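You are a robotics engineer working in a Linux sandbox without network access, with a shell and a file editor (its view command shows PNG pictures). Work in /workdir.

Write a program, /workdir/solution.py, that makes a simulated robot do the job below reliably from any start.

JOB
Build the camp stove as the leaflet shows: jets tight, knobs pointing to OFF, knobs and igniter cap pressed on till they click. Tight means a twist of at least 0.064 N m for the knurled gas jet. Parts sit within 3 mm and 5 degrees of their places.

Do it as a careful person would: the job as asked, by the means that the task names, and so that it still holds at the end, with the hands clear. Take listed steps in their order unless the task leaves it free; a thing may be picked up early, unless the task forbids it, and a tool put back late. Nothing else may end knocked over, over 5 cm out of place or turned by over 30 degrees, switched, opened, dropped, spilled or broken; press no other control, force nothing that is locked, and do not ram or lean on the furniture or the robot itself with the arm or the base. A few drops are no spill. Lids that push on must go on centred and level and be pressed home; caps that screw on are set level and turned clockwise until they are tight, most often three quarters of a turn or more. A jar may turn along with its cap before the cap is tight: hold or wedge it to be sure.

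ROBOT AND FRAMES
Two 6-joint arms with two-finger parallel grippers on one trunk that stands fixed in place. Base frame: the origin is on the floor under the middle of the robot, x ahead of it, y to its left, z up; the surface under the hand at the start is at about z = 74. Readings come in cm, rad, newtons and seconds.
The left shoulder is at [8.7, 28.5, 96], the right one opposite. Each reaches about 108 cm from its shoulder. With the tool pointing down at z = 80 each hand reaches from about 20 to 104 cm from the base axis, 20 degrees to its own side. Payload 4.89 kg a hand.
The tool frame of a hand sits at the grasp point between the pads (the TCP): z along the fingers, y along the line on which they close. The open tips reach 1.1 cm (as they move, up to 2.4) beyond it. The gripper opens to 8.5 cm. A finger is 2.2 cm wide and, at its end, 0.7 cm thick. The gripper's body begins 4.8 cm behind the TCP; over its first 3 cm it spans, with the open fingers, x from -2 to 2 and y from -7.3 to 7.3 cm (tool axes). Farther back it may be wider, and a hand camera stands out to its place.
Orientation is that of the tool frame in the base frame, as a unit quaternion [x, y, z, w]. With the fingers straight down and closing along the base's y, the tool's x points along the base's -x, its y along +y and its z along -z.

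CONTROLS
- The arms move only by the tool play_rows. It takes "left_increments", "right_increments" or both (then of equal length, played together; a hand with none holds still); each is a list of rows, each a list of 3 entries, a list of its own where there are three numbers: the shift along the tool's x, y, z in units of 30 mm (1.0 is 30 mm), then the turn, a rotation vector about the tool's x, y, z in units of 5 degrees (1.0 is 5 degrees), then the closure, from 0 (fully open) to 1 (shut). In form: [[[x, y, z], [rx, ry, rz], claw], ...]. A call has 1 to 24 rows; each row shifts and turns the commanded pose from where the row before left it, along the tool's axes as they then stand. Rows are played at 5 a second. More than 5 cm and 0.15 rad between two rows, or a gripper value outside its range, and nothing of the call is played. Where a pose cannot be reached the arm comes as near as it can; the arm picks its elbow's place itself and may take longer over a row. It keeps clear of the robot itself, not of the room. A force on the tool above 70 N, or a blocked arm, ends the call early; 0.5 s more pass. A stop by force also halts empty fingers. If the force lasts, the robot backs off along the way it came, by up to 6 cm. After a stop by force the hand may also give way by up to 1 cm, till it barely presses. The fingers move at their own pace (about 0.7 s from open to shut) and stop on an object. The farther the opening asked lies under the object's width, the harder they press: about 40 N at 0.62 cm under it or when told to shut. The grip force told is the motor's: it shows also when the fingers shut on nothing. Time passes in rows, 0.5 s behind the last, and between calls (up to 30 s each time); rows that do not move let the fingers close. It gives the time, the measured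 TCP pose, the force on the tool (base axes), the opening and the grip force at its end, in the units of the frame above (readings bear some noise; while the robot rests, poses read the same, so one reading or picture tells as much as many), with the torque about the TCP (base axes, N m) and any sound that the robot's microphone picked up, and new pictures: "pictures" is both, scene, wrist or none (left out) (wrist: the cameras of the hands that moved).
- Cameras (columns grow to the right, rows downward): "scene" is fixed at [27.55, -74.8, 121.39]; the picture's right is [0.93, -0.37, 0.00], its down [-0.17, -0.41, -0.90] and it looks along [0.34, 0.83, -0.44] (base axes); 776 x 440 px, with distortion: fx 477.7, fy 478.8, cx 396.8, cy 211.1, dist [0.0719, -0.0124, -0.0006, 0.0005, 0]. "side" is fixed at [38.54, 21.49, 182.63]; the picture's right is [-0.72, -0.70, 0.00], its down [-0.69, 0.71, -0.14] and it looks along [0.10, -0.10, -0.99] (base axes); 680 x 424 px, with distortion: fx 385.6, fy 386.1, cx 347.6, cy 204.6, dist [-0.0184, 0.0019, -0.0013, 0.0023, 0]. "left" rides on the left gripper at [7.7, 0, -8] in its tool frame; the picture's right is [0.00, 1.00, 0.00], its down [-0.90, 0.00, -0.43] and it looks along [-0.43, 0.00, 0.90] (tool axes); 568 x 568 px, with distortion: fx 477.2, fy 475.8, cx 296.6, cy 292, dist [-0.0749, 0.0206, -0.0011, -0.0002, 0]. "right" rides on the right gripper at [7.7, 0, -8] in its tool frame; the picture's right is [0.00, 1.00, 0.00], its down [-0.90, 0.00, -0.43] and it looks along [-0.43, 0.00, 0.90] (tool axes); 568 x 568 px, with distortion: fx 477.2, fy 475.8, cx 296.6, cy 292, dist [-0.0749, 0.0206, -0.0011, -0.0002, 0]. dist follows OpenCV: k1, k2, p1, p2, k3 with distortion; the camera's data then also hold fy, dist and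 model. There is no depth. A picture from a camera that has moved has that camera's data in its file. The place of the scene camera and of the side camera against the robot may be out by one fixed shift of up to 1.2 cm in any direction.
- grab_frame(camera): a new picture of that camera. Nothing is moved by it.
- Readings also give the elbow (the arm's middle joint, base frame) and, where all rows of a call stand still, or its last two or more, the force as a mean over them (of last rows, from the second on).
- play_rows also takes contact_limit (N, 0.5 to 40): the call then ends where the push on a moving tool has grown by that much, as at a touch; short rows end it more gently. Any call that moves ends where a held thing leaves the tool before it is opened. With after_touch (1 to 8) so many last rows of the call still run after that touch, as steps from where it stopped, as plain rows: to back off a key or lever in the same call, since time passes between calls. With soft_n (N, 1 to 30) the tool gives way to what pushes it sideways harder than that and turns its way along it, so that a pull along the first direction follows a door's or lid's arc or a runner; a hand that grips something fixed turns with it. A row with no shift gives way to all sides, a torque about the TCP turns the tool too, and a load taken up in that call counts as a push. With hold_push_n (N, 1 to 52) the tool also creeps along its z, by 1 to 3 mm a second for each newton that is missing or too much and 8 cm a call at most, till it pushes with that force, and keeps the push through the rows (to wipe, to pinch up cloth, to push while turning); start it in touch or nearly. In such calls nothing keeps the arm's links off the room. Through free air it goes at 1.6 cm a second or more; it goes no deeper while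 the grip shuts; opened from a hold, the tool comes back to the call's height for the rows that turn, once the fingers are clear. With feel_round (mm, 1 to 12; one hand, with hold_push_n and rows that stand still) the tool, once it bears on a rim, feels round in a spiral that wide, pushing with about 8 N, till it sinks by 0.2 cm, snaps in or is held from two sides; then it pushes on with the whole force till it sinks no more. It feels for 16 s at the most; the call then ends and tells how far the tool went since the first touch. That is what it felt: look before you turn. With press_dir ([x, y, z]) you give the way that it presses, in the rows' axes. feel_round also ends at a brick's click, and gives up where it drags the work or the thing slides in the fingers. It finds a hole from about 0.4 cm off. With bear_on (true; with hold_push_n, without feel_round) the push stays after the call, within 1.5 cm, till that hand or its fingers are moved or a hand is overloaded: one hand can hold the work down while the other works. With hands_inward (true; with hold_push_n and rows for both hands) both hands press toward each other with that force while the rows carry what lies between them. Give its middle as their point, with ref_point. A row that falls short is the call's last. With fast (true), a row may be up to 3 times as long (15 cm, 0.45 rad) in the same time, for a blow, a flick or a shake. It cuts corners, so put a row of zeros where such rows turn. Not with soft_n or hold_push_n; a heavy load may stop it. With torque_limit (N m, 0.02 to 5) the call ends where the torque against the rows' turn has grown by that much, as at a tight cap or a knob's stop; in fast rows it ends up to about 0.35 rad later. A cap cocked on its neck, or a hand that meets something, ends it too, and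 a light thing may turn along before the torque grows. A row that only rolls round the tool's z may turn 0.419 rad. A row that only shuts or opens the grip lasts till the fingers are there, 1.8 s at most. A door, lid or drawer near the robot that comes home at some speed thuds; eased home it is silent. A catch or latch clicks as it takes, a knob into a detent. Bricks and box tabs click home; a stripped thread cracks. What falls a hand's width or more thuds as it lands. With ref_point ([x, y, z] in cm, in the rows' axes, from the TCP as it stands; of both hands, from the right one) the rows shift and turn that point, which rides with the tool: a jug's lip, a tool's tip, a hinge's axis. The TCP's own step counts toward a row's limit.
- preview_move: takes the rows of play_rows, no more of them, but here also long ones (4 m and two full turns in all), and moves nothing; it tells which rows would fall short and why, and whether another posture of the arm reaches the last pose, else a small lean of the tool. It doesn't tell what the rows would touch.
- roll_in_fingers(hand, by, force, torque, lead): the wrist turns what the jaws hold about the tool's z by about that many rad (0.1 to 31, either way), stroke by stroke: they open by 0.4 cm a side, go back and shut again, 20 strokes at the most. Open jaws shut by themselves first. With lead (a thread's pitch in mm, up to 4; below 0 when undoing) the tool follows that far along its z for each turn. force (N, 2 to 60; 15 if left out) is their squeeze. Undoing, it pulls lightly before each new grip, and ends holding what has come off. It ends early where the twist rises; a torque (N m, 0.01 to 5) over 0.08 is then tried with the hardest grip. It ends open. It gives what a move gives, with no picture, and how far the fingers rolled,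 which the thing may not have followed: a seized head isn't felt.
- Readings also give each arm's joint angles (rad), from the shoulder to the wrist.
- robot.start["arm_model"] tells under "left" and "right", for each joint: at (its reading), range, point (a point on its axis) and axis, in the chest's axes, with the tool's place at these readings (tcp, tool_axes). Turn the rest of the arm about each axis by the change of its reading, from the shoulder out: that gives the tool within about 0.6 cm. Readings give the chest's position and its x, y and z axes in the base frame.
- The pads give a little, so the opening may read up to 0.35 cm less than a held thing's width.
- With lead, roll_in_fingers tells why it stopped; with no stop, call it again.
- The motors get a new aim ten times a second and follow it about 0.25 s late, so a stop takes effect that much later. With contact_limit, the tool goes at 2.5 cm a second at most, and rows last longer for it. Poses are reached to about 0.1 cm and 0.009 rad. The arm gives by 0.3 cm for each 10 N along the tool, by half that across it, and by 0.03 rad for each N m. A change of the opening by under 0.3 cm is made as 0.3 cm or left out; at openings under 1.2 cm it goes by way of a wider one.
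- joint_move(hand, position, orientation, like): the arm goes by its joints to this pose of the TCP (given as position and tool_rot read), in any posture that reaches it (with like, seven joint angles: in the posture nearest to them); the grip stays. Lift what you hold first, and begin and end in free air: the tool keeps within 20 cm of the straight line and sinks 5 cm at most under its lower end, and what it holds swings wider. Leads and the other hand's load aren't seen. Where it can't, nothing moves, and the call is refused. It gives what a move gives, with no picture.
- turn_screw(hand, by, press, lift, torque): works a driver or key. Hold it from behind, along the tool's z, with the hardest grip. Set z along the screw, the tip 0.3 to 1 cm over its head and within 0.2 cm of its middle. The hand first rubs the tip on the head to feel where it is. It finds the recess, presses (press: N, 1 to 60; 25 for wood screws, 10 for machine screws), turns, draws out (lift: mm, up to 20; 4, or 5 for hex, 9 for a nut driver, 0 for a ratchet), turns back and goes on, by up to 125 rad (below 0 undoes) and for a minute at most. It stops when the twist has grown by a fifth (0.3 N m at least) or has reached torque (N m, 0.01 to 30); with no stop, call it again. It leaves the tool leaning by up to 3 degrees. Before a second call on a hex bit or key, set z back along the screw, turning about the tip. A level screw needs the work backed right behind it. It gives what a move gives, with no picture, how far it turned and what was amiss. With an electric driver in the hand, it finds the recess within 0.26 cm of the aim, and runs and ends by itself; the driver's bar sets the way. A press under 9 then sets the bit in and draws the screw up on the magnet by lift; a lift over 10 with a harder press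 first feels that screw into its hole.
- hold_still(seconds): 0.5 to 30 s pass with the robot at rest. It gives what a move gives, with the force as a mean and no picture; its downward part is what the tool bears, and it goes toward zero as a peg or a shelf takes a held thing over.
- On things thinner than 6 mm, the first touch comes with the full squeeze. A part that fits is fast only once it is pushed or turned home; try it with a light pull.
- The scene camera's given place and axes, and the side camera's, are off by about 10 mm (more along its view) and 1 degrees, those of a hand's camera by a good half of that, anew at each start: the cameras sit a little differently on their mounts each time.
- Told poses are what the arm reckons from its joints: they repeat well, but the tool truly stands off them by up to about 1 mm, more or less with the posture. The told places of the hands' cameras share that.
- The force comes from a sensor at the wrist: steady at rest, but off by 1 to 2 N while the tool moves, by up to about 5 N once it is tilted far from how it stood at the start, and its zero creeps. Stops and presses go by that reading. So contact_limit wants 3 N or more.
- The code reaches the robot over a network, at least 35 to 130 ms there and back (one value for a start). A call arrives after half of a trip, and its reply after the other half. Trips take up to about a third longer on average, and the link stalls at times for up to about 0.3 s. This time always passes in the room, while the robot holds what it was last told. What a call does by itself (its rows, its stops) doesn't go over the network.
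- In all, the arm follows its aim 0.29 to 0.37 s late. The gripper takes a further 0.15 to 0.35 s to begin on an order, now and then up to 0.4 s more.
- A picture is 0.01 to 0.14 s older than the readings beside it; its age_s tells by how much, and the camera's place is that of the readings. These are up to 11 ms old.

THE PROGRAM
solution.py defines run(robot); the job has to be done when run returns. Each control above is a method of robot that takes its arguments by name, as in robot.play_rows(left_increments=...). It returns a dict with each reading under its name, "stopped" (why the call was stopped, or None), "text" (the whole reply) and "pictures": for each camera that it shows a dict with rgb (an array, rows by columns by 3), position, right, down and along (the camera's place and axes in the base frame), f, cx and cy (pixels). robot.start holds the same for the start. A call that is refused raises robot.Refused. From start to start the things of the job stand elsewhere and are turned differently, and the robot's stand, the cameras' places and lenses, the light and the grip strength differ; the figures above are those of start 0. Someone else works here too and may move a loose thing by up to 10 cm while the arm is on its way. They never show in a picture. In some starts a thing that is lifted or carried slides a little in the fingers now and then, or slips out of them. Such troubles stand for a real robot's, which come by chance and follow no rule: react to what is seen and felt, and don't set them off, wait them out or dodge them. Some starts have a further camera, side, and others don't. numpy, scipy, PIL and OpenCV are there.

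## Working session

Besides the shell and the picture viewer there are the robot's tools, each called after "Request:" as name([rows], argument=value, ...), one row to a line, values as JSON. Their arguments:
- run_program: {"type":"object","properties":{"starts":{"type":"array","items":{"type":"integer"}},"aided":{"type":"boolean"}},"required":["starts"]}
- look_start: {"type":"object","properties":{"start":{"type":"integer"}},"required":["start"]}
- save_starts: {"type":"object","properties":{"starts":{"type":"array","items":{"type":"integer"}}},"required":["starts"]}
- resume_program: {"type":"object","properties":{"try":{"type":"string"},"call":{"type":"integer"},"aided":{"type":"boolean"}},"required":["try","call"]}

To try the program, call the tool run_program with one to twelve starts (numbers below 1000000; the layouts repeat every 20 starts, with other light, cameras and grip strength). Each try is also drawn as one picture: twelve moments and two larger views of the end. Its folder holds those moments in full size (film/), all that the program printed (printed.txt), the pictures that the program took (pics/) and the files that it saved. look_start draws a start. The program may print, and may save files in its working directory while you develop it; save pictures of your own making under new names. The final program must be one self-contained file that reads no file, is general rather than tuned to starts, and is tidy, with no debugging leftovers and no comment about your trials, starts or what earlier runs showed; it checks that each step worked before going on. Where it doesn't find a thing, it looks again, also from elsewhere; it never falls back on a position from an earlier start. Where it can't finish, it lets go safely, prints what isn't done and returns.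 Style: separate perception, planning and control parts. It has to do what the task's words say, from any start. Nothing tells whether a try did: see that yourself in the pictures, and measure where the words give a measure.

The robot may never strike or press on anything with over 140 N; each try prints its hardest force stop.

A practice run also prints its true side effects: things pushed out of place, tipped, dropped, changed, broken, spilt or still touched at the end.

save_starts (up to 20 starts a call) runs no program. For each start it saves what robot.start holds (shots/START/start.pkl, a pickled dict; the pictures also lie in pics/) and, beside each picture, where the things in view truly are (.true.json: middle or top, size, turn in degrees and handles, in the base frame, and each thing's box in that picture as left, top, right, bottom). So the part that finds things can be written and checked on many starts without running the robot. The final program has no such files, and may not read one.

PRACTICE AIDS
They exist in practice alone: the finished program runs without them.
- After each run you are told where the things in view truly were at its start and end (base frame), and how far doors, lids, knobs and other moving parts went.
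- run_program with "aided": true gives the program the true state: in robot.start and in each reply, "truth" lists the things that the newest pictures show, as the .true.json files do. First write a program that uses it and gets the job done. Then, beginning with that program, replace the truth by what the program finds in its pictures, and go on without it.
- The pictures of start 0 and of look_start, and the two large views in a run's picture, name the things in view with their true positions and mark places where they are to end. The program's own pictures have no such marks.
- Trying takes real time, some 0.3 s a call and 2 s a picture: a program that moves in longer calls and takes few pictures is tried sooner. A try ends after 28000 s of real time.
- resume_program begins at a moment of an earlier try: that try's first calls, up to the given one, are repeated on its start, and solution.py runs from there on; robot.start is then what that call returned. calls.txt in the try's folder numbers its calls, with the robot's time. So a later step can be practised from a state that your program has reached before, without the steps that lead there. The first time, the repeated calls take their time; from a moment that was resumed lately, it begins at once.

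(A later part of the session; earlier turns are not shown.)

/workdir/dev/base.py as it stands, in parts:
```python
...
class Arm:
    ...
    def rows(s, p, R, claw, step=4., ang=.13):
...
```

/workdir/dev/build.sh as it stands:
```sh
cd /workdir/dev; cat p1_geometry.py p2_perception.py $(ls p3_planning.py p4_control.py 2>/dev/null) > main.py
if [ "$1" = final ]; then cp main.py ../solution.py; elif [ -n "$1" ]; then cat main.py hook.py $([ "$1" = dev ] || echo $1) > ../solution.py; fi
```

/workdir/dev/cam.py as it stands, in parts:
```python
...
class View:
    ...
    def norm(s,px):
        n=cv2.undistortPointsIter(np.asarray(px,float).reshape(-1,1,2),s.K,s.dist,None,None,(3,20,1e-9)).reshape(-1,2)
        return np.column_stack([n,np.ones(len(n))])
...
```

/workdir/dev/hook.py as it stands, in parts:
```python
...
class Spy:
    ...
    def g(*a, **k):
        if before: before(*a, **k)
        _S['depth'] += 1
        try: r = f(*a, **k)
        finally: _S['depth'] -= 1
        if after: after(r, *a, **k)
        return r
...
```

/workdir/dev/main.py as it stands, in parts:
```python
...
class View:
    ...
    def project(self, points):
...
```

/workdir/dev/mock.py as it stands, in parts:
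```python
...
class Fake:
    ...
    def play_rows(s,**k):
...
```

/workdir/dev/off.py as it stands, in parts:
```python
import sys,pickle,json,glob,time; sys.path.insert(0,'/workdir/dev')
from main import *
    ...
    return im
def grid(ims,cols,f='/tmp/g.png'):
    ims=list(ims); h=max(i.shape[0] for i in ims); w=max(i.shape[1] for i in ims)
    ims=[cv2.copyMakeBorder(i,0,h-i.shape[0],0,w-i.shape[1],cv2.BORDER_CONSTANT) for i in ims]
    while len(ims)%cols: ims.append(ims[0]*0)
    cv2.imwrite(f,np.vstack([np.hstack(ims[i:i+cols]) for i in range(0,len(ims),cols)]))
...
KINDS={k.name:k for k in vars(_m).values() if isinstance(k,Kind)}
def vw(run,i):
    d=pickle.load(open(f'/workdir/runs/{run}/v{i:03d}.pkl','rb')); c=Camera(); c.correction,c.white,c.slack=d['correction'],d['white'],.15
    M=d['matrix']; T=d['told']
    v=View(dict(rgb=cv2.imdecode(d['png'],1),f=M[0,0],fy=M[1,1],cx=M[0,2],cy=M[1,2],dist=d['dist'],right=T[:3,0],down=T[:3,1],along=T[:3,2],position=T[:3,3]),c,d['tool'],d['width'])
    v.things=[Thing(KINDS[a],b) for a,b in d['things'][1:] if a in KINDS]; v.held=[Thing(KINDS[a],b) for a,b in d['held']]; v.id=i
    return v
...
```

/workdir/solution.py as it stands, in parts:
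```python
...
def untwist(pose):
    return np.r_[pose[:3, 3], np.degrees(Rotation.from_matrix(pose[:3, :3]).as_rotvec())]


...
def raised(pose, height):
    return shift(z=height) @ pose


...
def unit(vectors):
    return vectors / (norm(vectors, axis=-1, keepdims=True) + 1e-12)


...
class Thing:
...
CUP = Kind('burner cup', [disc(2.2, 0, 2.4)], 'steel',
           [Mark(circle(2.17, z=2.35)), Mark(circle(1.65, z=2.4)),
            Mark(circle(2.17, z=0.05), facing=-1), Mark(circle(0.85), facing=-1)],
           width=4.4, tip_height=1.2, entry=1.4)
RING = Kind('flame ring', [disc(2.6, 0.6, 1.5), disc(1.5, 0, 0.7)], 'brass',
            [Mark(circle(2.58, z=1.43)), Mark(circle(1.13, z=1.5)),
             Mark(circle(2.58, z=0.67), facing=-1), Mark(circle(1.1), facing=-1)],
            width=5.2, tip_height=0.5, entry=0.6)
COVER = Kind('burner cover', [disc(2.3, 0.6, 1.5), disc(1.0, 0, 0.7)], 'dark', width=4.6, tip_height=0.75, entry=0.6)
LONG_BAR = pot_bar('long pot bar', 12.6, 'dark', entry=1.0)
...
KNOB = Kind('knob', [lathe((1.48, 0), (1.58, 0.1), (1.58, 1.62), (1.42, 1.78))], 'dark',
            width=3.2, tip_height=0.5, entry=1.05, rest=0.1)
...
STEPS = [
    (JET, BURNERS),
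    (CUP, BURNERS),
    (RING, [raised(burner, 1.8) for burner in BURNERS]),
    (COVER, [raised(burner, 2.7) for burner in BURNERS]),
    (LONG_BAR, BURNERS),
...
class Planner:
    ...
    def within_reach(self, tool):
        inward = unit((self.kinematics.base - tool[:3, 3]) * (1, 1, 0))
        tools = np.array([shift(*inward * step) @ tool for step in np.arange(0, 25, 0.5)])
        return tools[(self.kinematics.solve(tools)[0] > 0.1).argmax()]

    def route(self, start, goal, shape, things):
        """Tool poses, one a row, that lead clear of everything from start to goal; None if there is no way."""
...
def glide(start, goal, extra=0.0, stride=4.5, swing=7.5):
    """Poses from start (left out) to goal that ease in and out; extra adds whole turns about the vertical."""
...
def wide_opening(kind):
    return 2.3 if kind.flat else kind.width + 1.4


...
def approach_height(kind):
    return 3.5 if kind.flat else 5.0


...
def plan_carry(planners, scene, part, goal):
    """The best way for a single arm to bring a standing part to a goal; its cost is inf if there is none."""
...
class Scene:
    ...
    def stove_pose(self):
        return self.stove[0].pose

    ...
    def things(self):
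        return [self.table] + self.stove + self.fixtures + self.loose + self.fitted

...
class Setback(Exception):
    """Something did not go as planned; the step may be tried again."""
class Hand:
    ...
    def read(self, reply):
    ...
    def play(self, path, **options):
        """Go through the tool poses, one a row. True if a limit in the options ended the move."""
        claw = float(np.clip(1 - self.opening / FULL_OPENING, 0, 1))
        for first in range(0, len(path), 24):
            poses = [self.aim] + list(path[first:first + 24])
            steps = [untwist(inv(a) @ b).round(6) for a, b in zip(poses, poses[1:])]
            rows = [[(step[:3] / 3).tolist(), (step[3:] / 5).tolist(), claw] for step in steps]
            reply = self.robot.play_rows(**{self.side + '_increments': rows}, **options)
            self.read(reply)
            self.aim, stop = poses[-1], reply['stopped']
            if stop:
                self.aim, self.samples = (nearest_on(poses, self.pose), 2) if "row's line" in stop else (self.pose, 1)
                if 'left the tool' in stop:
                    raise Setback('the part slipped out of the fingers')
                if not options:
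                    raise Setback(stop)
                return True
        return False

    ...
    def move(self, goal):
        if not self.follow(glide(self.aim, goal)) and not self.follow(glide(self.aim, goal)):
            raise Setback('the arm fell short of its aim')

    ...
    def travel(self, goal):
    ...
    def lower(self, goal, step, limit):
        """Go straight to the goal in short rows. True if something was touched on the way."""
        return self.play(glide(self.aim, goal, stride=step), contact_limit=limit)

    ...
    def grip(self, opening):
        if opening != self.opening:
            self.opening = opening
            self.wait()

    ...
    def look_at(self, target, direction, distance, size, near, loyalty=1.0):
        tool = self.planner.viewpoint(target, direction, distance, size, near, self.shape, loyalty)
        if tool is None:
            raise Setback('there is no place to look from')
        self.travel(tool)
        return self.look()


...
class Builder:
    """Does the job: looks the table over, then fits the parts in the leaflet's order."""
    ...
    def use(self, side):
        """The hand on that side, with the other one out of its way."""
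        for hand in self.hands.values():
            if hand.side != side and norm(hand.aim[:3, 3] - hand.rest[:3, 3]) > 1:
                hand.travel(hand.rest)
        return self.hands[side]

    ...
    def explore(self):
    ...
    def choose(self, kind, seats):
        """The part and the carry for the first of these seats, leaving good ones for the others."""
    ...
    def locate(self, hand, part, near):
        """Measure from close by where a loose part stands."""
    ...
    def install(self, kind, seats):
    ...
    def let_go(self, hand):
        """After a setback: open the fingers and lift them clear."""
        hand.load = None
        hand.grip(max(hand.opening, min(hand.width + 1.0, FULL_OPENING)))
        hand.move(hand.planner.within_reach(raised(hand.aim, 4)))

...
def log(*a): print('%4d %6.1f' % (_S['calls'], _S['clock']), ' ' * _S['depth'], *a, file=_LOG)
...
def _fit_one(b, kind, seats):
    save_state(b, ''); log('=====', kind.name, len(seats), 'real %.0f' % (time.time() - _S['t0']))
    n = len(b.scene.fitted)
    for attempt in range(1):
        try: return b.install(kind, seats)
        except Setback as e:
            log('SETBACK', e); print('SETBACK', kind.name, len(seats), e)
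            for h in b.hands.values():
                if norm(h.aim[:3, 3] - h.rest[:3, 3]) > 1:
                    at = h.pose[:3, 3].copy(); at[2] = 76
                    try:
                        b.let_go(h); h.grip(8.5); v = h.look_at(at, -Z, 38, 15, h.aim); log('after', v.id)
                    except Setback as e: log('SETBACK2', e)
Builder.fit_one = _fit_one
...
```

```bash
cd /workdir; cat dev/x1.py; grep -h -E "rub h|lower True" runs/012_start3/log.txt | sed 's/  */ /g' | cut -c1-110 | head -40
```

```text
def _build(b):
    b.explore(); scene = b.scene
    for kind, seats in ((LONG_BAR, BURNERS), (SHIELD, STEPS[-1][1][2:])):
        for att in range(3):
            try:
                log('=====', kind.name)
                part, carry = b.choose(kind, seats); hand = b.use(carry.side); hand.grip(2.3)
                b.locate(hand, part, carry.source @ carry.grasp)
                carry = plan_carry({hand.side: hand.planner}, scene, part, scene.stove_pose @ seats[0]); seat = inv(scene.stove_pose) @ carry.goal
                b.take(hand, part, carry); break
            except Setback as e: log('SETBACK', e); b.let_go(hand)
        t = kind.width
        modes = dict(A=[t + .33], B=[2.3, t + .2], C=[t + .33, t + .08], D=[2.3, t + .08], E=[2.3, t + .08, t + .45], F=[2.3, t-.06, t + .3])
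        try:
            for mode in list(modes) * 3:
                b.set_on(hand, seat); low = hand.aim; ws = []
                for w in modes[mode]: hand.grip(w); hand.wait(1); ws.append(hand.width)
                f = hand.force @ (scene.stove_pose @ seat)[:3, :3]; off = (inv(scene.stove_pose @ seat) @ hand.pose)[:3, 3]
                hand.grip(2.3); load, hand.load = hand.load, None; part.pose = scene.stove_pose @ seat
                hand.move(raised(low, 3.5)); v = hand.look()
                p, m = fit(part, [v], (0.3, 0.1, 0, 8, 0, 0), scene.screens())
                log('RESULT', kind.name, mode, 'lean %.1f' % untwist(inv(part.pose) @ p)[3], '%.2f' % m, 'w', ws, 'off %.2f' % off[1], 'fy %.1f' % f[1], 'v', v.id)
                hand.move(part.pose @ carry.grasp); hand.grip(0)
                offset = untwist(inv(hand.pose) @ part.pose @ carry.grasp) * (1, 0, 1, 0, 1, 0)
                hand.load = Thing(kind, twist(offset) @ inv(carry.grasp)); hand.rise(3.5)
            b.set_on(hand, seat); hand.grip(2.3); hand.load = None; hand.rise(4); scene.fitted.append(part)
        except Setback as e: log('SETBACK', e); b.let_go(hand)
Builder.build = _build
 22 55.6 lower True left [0.05 0.01 1.46] h z81.17 f [0. 0. 0.8]
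 40 94.3 lower True left [ 0.06 -0.01 1.51] h z81.21 f [0. 0. 0.9]
 69 148.6 lower True left [-0.02 0.03 0.4 ] h 0.00 f [0.4 0.9 2. ]
 82 168.1 lower True left [0. 0.02 0.38] h -0.02 f [-0.5 -0.6 0.2]
 96 187.7 lower True left [-0. 0.02 0.4 ] h 0.00 f [-0.2 0. 0.3]
 110 208.3 lower True left [-0. 0.01 0.4 ] h 0.00 f [-0.3 0.2 0.5]
 124 228.3 lower True left [0.03 0.01 0.38] h -0.02 f [-0.2 -0.7 0.3]
 141 252.3 lower True left [ 0. -0.01 0.39] h -0.01 f [0.5 0.6 0.8]
 158 276.5 lower True left [ 0.01 -0.01 0.4 ] h 0.00 f [-0.3 0.1 0.1]
 171 295.2 lower True left [0.01 0.03 0.41] h 0.01 f [-0.4 0.6 1.5]
 185 315.4 lower True left [-0. -0.01 0.38] h -0.02 f [0. 0.2 0.6]
 199 336.0 lower True left [-0.02 0.01 0.39] h -0.01 f [-0.1 0. 0.4]
 214 357.4 lower True left [0.01 0.03 0.41] h 0.01 f [-0.5 -0.3 1. ]
 231 381.2 lower True left [0.02 0.02 0.39] h -0.01 f [-0.3 -0.5 0.6]
 248 405.5 lower True left [0.01 0.02 0.41] h 0.01 f [-0.4 0.1 1. ]
 261 424.7 lower True left [0.01 0.02 0.39] h -0.01 f [-0.2 -0.1 1. ]
 275 444.9 lower True left [0. 0.02 0.4 ] h -0.00 f [ 1.1 -0.9 0.2]
 291 468.0 lower True left [-0.02 0.01 0.4 ] h 0.00 f [ 0.2 -0.1 0.9]
 306 489.5 lower True left [0. 0.01 0.4 ] h 0.00 f [ 0.5 -0.9 0.8]
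 324 515.0 lower True left [0.02 0.01 0.4 ] h -0.00 f [-0.2 -0.3 1.3]
 341 539.6 lower True left [-0.01 -0.05 0.37] h -0.03 f [-0.3 -0.4 0.7]
 361 577.6 lower True left [-0.04 -0.02 0.4 ] h -0.00 f [-0.3 -0.3 0.8]
 375 598.8 lower True left [-0. 0.02 0.4 ] h 0.00 f [ 0. -0.6 0.5]
 391 622.0 lower True left [0.03 0.01 0.4 ] h 0.00 f [-0.3 -0.3 1.9]
 406 644.6 lower True left [0.01 0.02 0.42] h 0.02 f [0.2 0.1 0.4]
 422 667.7 lower True left [-0.02 -0.02 0.4 ] h 0.00 f [-0.3 -0.5 1.2]
 440 693.6 lower True left [ 0. -0.04 0.39] h -0.01 f [ 0.3 -0.2 0.8]
 458 719.6 lower True left [ 0.04 -0.02 0.42] h 0.02 f [0.1 0.1 1.5]
 471 739.4 lower True left [0. 0.02 0.42] h 0.02 f [-0.1 -0.4 1.1]
 486 761.9 lower True left [-0. -0.01 0.41] h 0.01 f [ 0.1 -0.3 1.1]
 501 784.6 lower True left [-0.07 -0.02 0.43] h 0.03 f [-0.1 -0.6 1.4]
 516 806.8 lower True left [-0. 0.01 0.41] h 0.01 f [-0.3 -0.3 0.8]
 533 832.2 lower True left [0.01 0.02 0.41] h 0.01 f [-0.4 -0.8 0.9]
 550 857.4 lower True left [ 0.01 -0.03 0.39] h -0.01 f [ 0.4 -0.5 0.3]
 563 877.5 lower True left [0.03 0.05 0.4 ] h 0.00 f [-0.1 -0.3 0.6]
 578 899.4 lower True left [ 0.01 -0.03 0.41] h 0.01 f [-0.4 -0.8 1.4]
 594 923.0 lower True left [ 0. -0.03 0.38] h -0.02 f [ 0. -0.7 1.1]
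 609 944.9 lower True left [0.05 0.04 0.39] h -0.01 f [-0.1 -0.2 1.8]
 626 969.5 lower True left [ 0.01 -0.01 0.41] h 0.01 f [ 0.1 -0.6 1.3]
 644 995.6 lower True left [0.04 0.02 0.38] h -0.02 f [-0.4 -0.9 2.1]
```

```bash
cd /workdir; cat > dev/x2.py <<'EOF'
def _build(b):
    b.explore(); scene = b.scene; rng = np.random.default_rng(int(abs(scene.stove_pose[0, 3]) * 1000))
    robot = b.hands['left'].robot
    for kind, seats in STEPS:
        for index in range(len(seats)):
            log('=====', kind.name, index)
            try:
                if index == 0 and kind in (CUP, RING, COVER, LONG_BAR): b.install(kind, seats); continue
                part, carry = b.choose(kind, seats[index:]); hand = b.use(carry.side); hand.grip(wide_opening(kind))
                if kind is KNOB: b.locate(hand, part, carry.source @ carry.grasp); carry = plan_carry({hand.side: hand.planner}, scene, part, scene.stove_pose @ seats[index])
                tool = carry.source @ carry.grasp
                hand.travel(raised(tool, approach_height(kind)))
                if hand.lower(tool, 0.5, 6): scene.loose.remove(part); raise Setback('under')
                hand.grip(max(kind.width - .8, 0)); hand.load = Thing(kind, inv(carry.grasp)); scene.loose.remove(part)
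                up = raised(hand.aim, approach_height(kind))
                path = hand.planner.route(up, raised(carry.goal @ carry.grasp, approach_height(kind)), hand.shape, scene.things())
                path = np.concatenate([glide(hand.aim, up), path]); k = int(rng.integers(2, len(path))); n = min(k + 4, len(path))
                poses = [hand.aim] + list(path[:n]); rows = []
                for i, (p, q) in enumerate(zip(poses, poses[1:])):
                    s = untwist(inv(p) @ q); w = hand.opening if i < k else kind.width + .6
                    rows.append([(s[:3] / 3).tolist(), (s[3:] / 5).tolist(), 1 - w / 8.5])
                for i in range(0, len(rows), 24): rep = robot.play_rows(**{hand.side + '_increments': rows[i:i + 24]}); hand.read(rep)
                hand.aim = hand.pose; hand.opening = kind.width + .6; hand.load = None
                at = (path[min(k + 1, len(path) - 1)] @ inv(carry.grasp))[:3, 3]; log('DROP', kind.name, 'row', k, 'of', len(path), 'at', at, hand.heard); hand.heard = ''
                hand.grip(8.5); hand.move(hand.planner.within_reach(raised(hand.aim, 8))); target = np.r_[at[:2], 77]; ids = []
                for d in ((0, 0), (.5, 0), (0, .5), (-.5, 0), (0, -.5)):
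                    try: ids.append(hand.look_at(target, unit(np.r_[d, -1.]), 36, 13, hand.aim, .5).id)
                    except Setback as e: log('nolook', e)
                log('CASE', repr((kind.name, ids, at.round(1).tolist())))
            except Setback as e:
                log('SETBACK', e)
                for h in b.hands.values():
                    if norm(h.aim[:3, 3] - h.rest[:3, 3]) > 1:
                        try: b.let_go(h)
                        except Setback as e: log('SETBACK2', e)
    for h in b.hands.values(): h.travel(h.rest)
Builder.build = _build
EOF
sh dev/build.sh x2.py; python -c "import ast;ast.parse(open('solution.py').read())"
```

```text
(no output)
```

Request:
run_program(starts=[7,8,9,10])

```text
start 7: the program ran to its end; ended at 754 s after 393 calls; force stops 0; side effects: none; picture: runs/013_start7/film.png
truly, at the start (base frame, cm): stove case middle [63.0, -0.9, 77.1], turned -90.0 degrees; wind shield middle [73.3, -28.0, 79.2], turned 5.0 degrees; wind shield middle [73.6, -31.5, 79.2], turned 5.0 degrees; wind shield middle [73.9, -35.1, 79.2], turned 5.0 degrees; wind shield middle [74.2, -38.7, 79.2], turned 5.0 degrees; long pot bar middle [72.1, 39.4, 77.7], turned 14.0 degrees; short pot bar middle [73.0, 36.0, 77.7], turned 14.0 degrees; burner cup middle [82.7, 13.6, 75.2], turned -138.0 degrees; flame ring middle [58.2, 30.8, 74.7], turned -98.0 degrees; burner cover middle [46.2, 28.7, 74.7], turned -5.0 degrees; long pot bar middle [73.9, 32.5, 77.7], turned 14.0 degrees; short pot bar middle [74.8, 29.0, 77.7], turned 14.0 degrees; burner cup middle [49.6, -40.5, 75.2], turned 11.0 degrees; flame ring middle [47.5, -17.8, 74.7], turned -128.0 degrees; burner cover middle [51.4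, -29.6, 74.7], turned 89.0 degrees; knurled gas jet middle [46.8, 20.1, 74.7], turned -164.0 degrees
truly, at the end (base frame, cm):

start 8: the program ran to its end; ended at 805 s after 404 calls; force stops 0; side effects: none; picture: runs/013_start8/film.png
truly, at the start (base frame, cm): stove case middle [70.4, 0.2, 77.1], turned -87.0 degrees; wind shield middle [72.5, -27.1, 79.2], turned 7.0 degrees; wind shield middle [73.0, -30.6, 79.2], turned 7.0 degrees; wind shield middle [73.4, -34.2, 79.2], turned 7.0 degrees; wind shield middle [73.9, -37.8, 79.2], turned 7.0 degrees; long pot bar middle [71.3, 35.7, 77.7], turned 8.0 degrees; short pot bar middle [71.8, 32.1, 77.7], turned 8.0 degrees; burner cup middle [63.0, 45.1, 75.2], turned -113.0 degrees; flame ring middle [47.2, 38.1, 74.7], turned -178.0 degrees; burner cover middle [53.9, 17.8, 74.7], turned -164.0 degrees; long pot bar middle [72.3, 28.5, 77.7], turned 8.0 degrees; short pot bar middle [72.8, 24.9, 77.7], turned 8.0 degrees; burner cup middle [47.5, -37.9, 75.2], turned -20.0 degrees; flame ring middle [52.2, -11.2, 74.7], turned 178.0 degrees; burner cover middle [56.9, -25.8, 74.7], turned 61.0 degrees; knurled gas jet middle [59.9, 30.2, 74.7], turned -139.0 degrees
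truly, at the end (base frame, cm): stove case middle [70.4, 0.2, 77.1], turned -87.0 degrees; wind shield middle [82.4, -13.9, 78.0], turned 87.0 degrees; wind shield middle [79.5, 7.9, 84.3], turned 94.0 degrees; wind shield middle [70.5, 20.0, 78.3], turned 3.0 degrees; wind shield middle [73.4, -29.6, 76.1], turned 8.0 degrees; long pot bar middle [71.0, 9.2, 82.0], turned -87.0 degrees; short pot bar middle [71.1, 9.4, 82.7], turned 9.0 degrees; burner cup middle [71.1, 9.2, 80.0], turned -155.0 degrees; flame ring middle [71.1, 9.2, 81.3], turned 155.0 degrees; burner cover middle [71.0, 9.2, 82.2], turned -160.0 degrees; long pot bar middle [72.1, 28.8, 77.7], turned 8.0 degrees; short pot bar middle [83.7, 20.4, 76.6], turned 59.0 degrees; burner cup middle [59.3, -21.4, 75.2], turned -13.0 degrees; flame ring middle [53.9, -12.0, 74.7], turned 179.0 degrees; burner cover middle [64.1, -20.9, 74.7], turned -69.0 degrees; knurled gas jet middle [63.4, 23.7, 74.7], turned -161.0 degrees

start 9: the program ran to its end; ended at 811 s after 406 calls; force stops 0; side effects: none; picture: runs/013_start9/film.png
truly, at the start (base frame, cm): stove case middle [80.9, 6.0, 77.1], turned -88.0 degrees; wind shield middle [89.8, -22.9, 79.2], turned 0.0 degrees; wind shield middle [89.8, -26.5, 79.2], turned 0.0 degrees; wind shield middle [89.9, -30.1, 79.2], turned 0.0 degrees; wind shield middle [89.9, -33.7, 79.2], turned 0.0 degrees; long pot bar middle [82.2, 40.6, 77.7], turned -1.0 degrees; short pot bar middle [82.2, 37.0, 77.7], turned -1.0 degrees; burner cup middle [62.8, 21.4, 75.2], turned -95.0 degrees; flame ring middle [65.8, 49.4, 74.7], turned -92.0 degrees; burner cover middle [99.1, 43.8, 74.7], turned -63.0 degrees; long pot bar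 middle [82.1, 33.4, 77.7], turned -1.0 degrees; short pot bar middle [82.0, 29.8, 77.7], turned -1.0 degrees; burner cup middle [64.1, -0.2, 75.2], turned 174.0 degrees; flame ring middle [67.3, -18.1, 74.7], turned -83.0 degrees; burner cover middle [74.0, -28.0, 74.7], turned 119.0 degrees; knurled gas jet middle [57.2, 29.2, 74.7], turned 171.0 degrees
truly, at the end (base frame, cm): stove case middle [80.9, 6.0, 77.1], turned -88.0 degrees; wind shield middle [82.5, -1.3, 83.9], turned 1.0 degrees; wind shield middle [86.1, -14.1, 78.3], turned 61.0 degrees; wind shield middle [95.2, 15.8, 75.6], turned 91.0 degrees; wind shield middle [87.9, -24.4, 76.1], turned -2.0 degrees; long pot bar middle [81.8, 33.4, 76.2], turned 1.0 degrees; short pot bar middle [82.3, -0.7, 82.0], turned 2.0 degrees; burner cup middle [81.9, 15.0, 80.0], turned -94.0 degrees; flame ring middle [81.9, 15.0, 81.3], turned -121.0 degrees; burner cover middle [81.9, 15.0, 82.2], turned -77.0 degrees; long pot bar middle [81.9, 15.0, 82.0], turned -88.0 degrees; short pot bar middle [82.2, 29.5, 77.7], turned -1.0 degrees; burner cup middle [64.1, -0.2, 75.2], turned 173.0 degrees; flame ring middle [75.3, -6.9, 79.5], turned -99.0 degrees; burner cover middle [79.7, -5.4, 80.3], turned -132.0 degrees; knurled gas jet middle [74.8, 19.0, 79.5], turned 152.0 degrees

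start 10: the program ran to its end; ended at 820 s after 406 calls; force stops 0; side effects: none; picture: runs/013_start10/film.png
truly, at the start (base frame, cm): stove case middle [73.0, 9.1, 77.1], turned -90.0 degrees; wind shield middle [85.8, -18.3, 79.2], turned -19.0 degrees; wind shield middle [84.6, -21.7, 79.2], turned -19.0 degrees; wind shield middle [83.4, -25.1, 79.2], turned -19.0 degrees; wind shield middle [82.2, -28.5, 79.2], turned -19.0 degrees; long pot bar middle [83.9, 48.2, 77.7], turned 14.0 degrees; short pot bar middle [84.8, 44.7, 77.7], turned 14.0 degrees; burner cup middle [61.7, 49.6, 75.2], turned 92.0 degrees; flame ring middle [70.3, 38.4, 74.7], turned -38.0 degrees; burner cover middle [74.3, 56.8, 74.7], turned 129.0 degrees; long pot bar middle [85.6, 41.2, 77.7], turned 14.0 degrees; short pot bar middle [86.5, 37.7, 77.7], turned 14.0 degrees; burner cup middle [68.6, -23.9, 75.2], turned -72.0 degrees; flame ring middle [57.9, -16.7, 74.7], turned 82.0 degrees; burner cover middle [62.5, -36.4, 74.7], turned -54.0 degrees; knurled gas jet middle [58.3, 16.9, 74.7], turned 22.0 degrees
truly, at the end (base frame, cm): stove case middle [73.0, 9.1, 77.1], turned -90.0 degrees; wind shield middle [85.6, -17.5, 79.2], turned -18.0 degrees; wind shield middle [80.1, -16.0, 80.7], turned -20.0 degrees; wind shield middle [79.5, -16.2, 80.7], turned -20.0 degrees; wind shield middle [82.1, -28.6, 79.2], turned -18.0 degrees; long pot bar middle [74.6, 18.0, 82.0], turned -90.0 degrees; short pot bar middle [74.7, 18.4, 82.8], turned -2.0 degrees; burner cup middle [74.3, 18.1, 80.0], turned 77.0 degrees; flame ring middle [74.2, 18.0, 81.3], turned -68.0 degrees; burner cover middle [74.3, 18.0, 82.2], turned 84.0 degrees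; long pot bar middle [83.5, 31.7, 74.2], turned -8.0 degrees; short pot bar middle [84.5, 37.2, 77.7], turned 14.0 degrees; burner cup middle [69.4, -19.3, 75.2], turned -80.0 degrees; flame ring middle [58.8, -14.7, 74.7], turned 75.0 degrees; burner cover middle [71.1, 6.2, 79.5], turned 77.0 degrees; knurled gas jet middle [59.4, 17.0, 74.7], turned 5.0 degrees
```

```bash
cd /workdir; grep -h -E "DROP|CASE|SETBACK|STOP|nolook|Trace|Error" runs/013_start7/log.txt | sed 's/  */ /g' | cut -c1-150; echo; grep -E "SETBACK|STOP|nolook|Trace|Error" runs/013_start{8,9,10}/log.txt | sed 's/  */ /g' | cut -c10-150
```

```text
 59 136.6 DROP gas jet row 11 of 16 at [60.64 10.47 83.8 ] 
 71 153.2 CASE ('gas jet', [21, 22, 23, 24, 25], [60.6, 10.5, 83.8])
 77 169.4 DROP gas jet row 7 of 17 at [ 46.43 -25.1 83.8 ] 
 89 185.3 CASE ('gas jet', [26, 27, 28, 29, 30], [46.4, -25.1, 83.8])
 95 198.8 SETBACK the burner cup is not where it was
 103 219.2 DROP burner cup row 5 of 14 at [ 53.16 -32.35 80.2 ] 
 115 235.9 CASE ('burner cup', [33, 34, 35, 36, 37], [53.2, -32.3, 80.2])
 133 267.8 SETBACK the flame ring is not on its seat
 141 287.3 DROP flame ring row 5 of 16 at [ 47.37 -17.73 84.5 ] 
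 153 302.9 CASE ('flame ring', [43, 44, 45, 46, 47], [47.4, -17.7, 84.5])
 171 334.2 SETBACK the burner cover is not on its seat
 179 352.4 DROP burner cover row 2 of 12 at [ 51.26 -29.61 79. ] 
 191 368.3 CASE ('burner cover', [53, 54, 55, 56, 57], [51.3, -29.6, 79.0])
 220 426.2 DROP long pot bar row 27 of 28 at [64.08 -7.96 82.3 ] 
 232 447.4 CASE ('long pot bar', [64, 65, 66, 67, 68], [64.1, -8.0, 82.3])
 237 459.1 DROP short pot bar row 5 of 21 at [72.9 36.01 87.16] 
 249 478.9 CASE ('short pot bar', [69, 70, 71, 72, 73], [72.9, 36.0, 87.2])
 254 493.0 DROP short pot bar row 20 of 23 at [64.08 -7.96 83.3 ] 
 266 511.9 CASE ('short pot bar', [74, 75, 76, 77, 78], [64.1, -8.0, 83.3])
 271 527.4 DROP igniter cap row 10 of 17 at [57.15 11.61 83.8 ] 
 283 543.9 CASE ('igniter cap', [79, 80, 81, 82, 83], [57.2, 11.6, 83.8])
 290 563.0 DROP knob row 10 of 29 at [49.26 8.25 83.8 ] thud
 302 580.4 CASE ('knob', [85, 86, 87, 88, 89], [49.3, 8.3, 83.8])
 311 603.8 DROP knob row 17 of 18 at [55.48 -7.95 83.8 ] 
 323 622.3 CASE ('knob', [91, 92, 93, 94, 95], [55.5, -8.0, 83.8])
 328 637.8 DROP wind shield row 18 of 21 at [71.98 -7.76 82.3 ] 
 340 655.4 CASE ('wind shield', [96, 97, 98, 99, 100], [72.0, -7.8, 82.3])
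 346 671.0 DROP wind shield row 5 of 21 at [ 73.59 -30.65 82.3 ] 
 358 688.8 CASE ('wind shield', [101, 102, 103, 104, 105], [73.6, -30.7, 82.3])
 363 700.6 STOP stopped in row 6 (right hand): the held thing left the tool; the commanded pose is now the measured one
 363 700.6 DROP wind shield row 10 of 26 at [ 71.36 -22.22 88.3 ] 
 375 719.2 CASE ('wind shield', [106, 107, 108, 109, 110], [71.4, -22.2, 88.3])
 380 732.2 DROP wind shield row 8 of 11 at [ 64.26 -18.27 82.06] 
 392 750.3 CASE ('wind shield', [111, 112, 113, 114, 115], [64.3, -18.3, 82.1])

start9/log.txt: 353 695.4 nolook there is no clear way
start9/log.txt: 370 741.4 nolook there is no clear way
start9/log.txt: 370 741.4 nolook there is no clear way
start10/log.txt: 385 773.3 nolook there is no clear way
```

```bash
cd /workdir; cat > dev/cases.py <<'EOF'
from off import *
import re
def cases(runs=('013_start7','013_start8','013_start9','013_start10')):
    out=[]
    for r in runs:
        for l in open(f'/workdir/runs/{r}/log.txt'):
            if 'CASE' in l:
                k,ids,at=eval(l.split('CASE')[1])
                if ids: out.append((r,KINDS[k],ids,np.array(at)))
    return out
EOF
cd dev; cat > /tmp/a.py <<'EOF'
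import sys; sys.path.insert(0,'/workdir/dev')
from cases import *
C=cases(); print(len(C))
def tile(i,c,s):
    v=vw(c[0],c[2][0]); p=v.project(np.r_[c[3][:2],77][None])[0]
    im=cv2.getRectSubPix(v.raw[...,::-1].copy(),(s,s),(float(p[0]),float(p[1]))); im=cv2.resize(im,(250,250),interpolation=cv2.INTER_AREA)
    cv2.putText(im,'%d %s'%(i,c[1].name),(2,14),0,.5,(0,255,255)); return im
grid([tile(i,c,280) for i,c in enumerate(C) if not c[1].flat],8,'/tmp/g.png')
grid([tile(i,c,440) for i,c in enumerate(C) if c[1].flat],7,'/tmp/h.png')
EOF
python /tmp/a.py
```

```text
60
```

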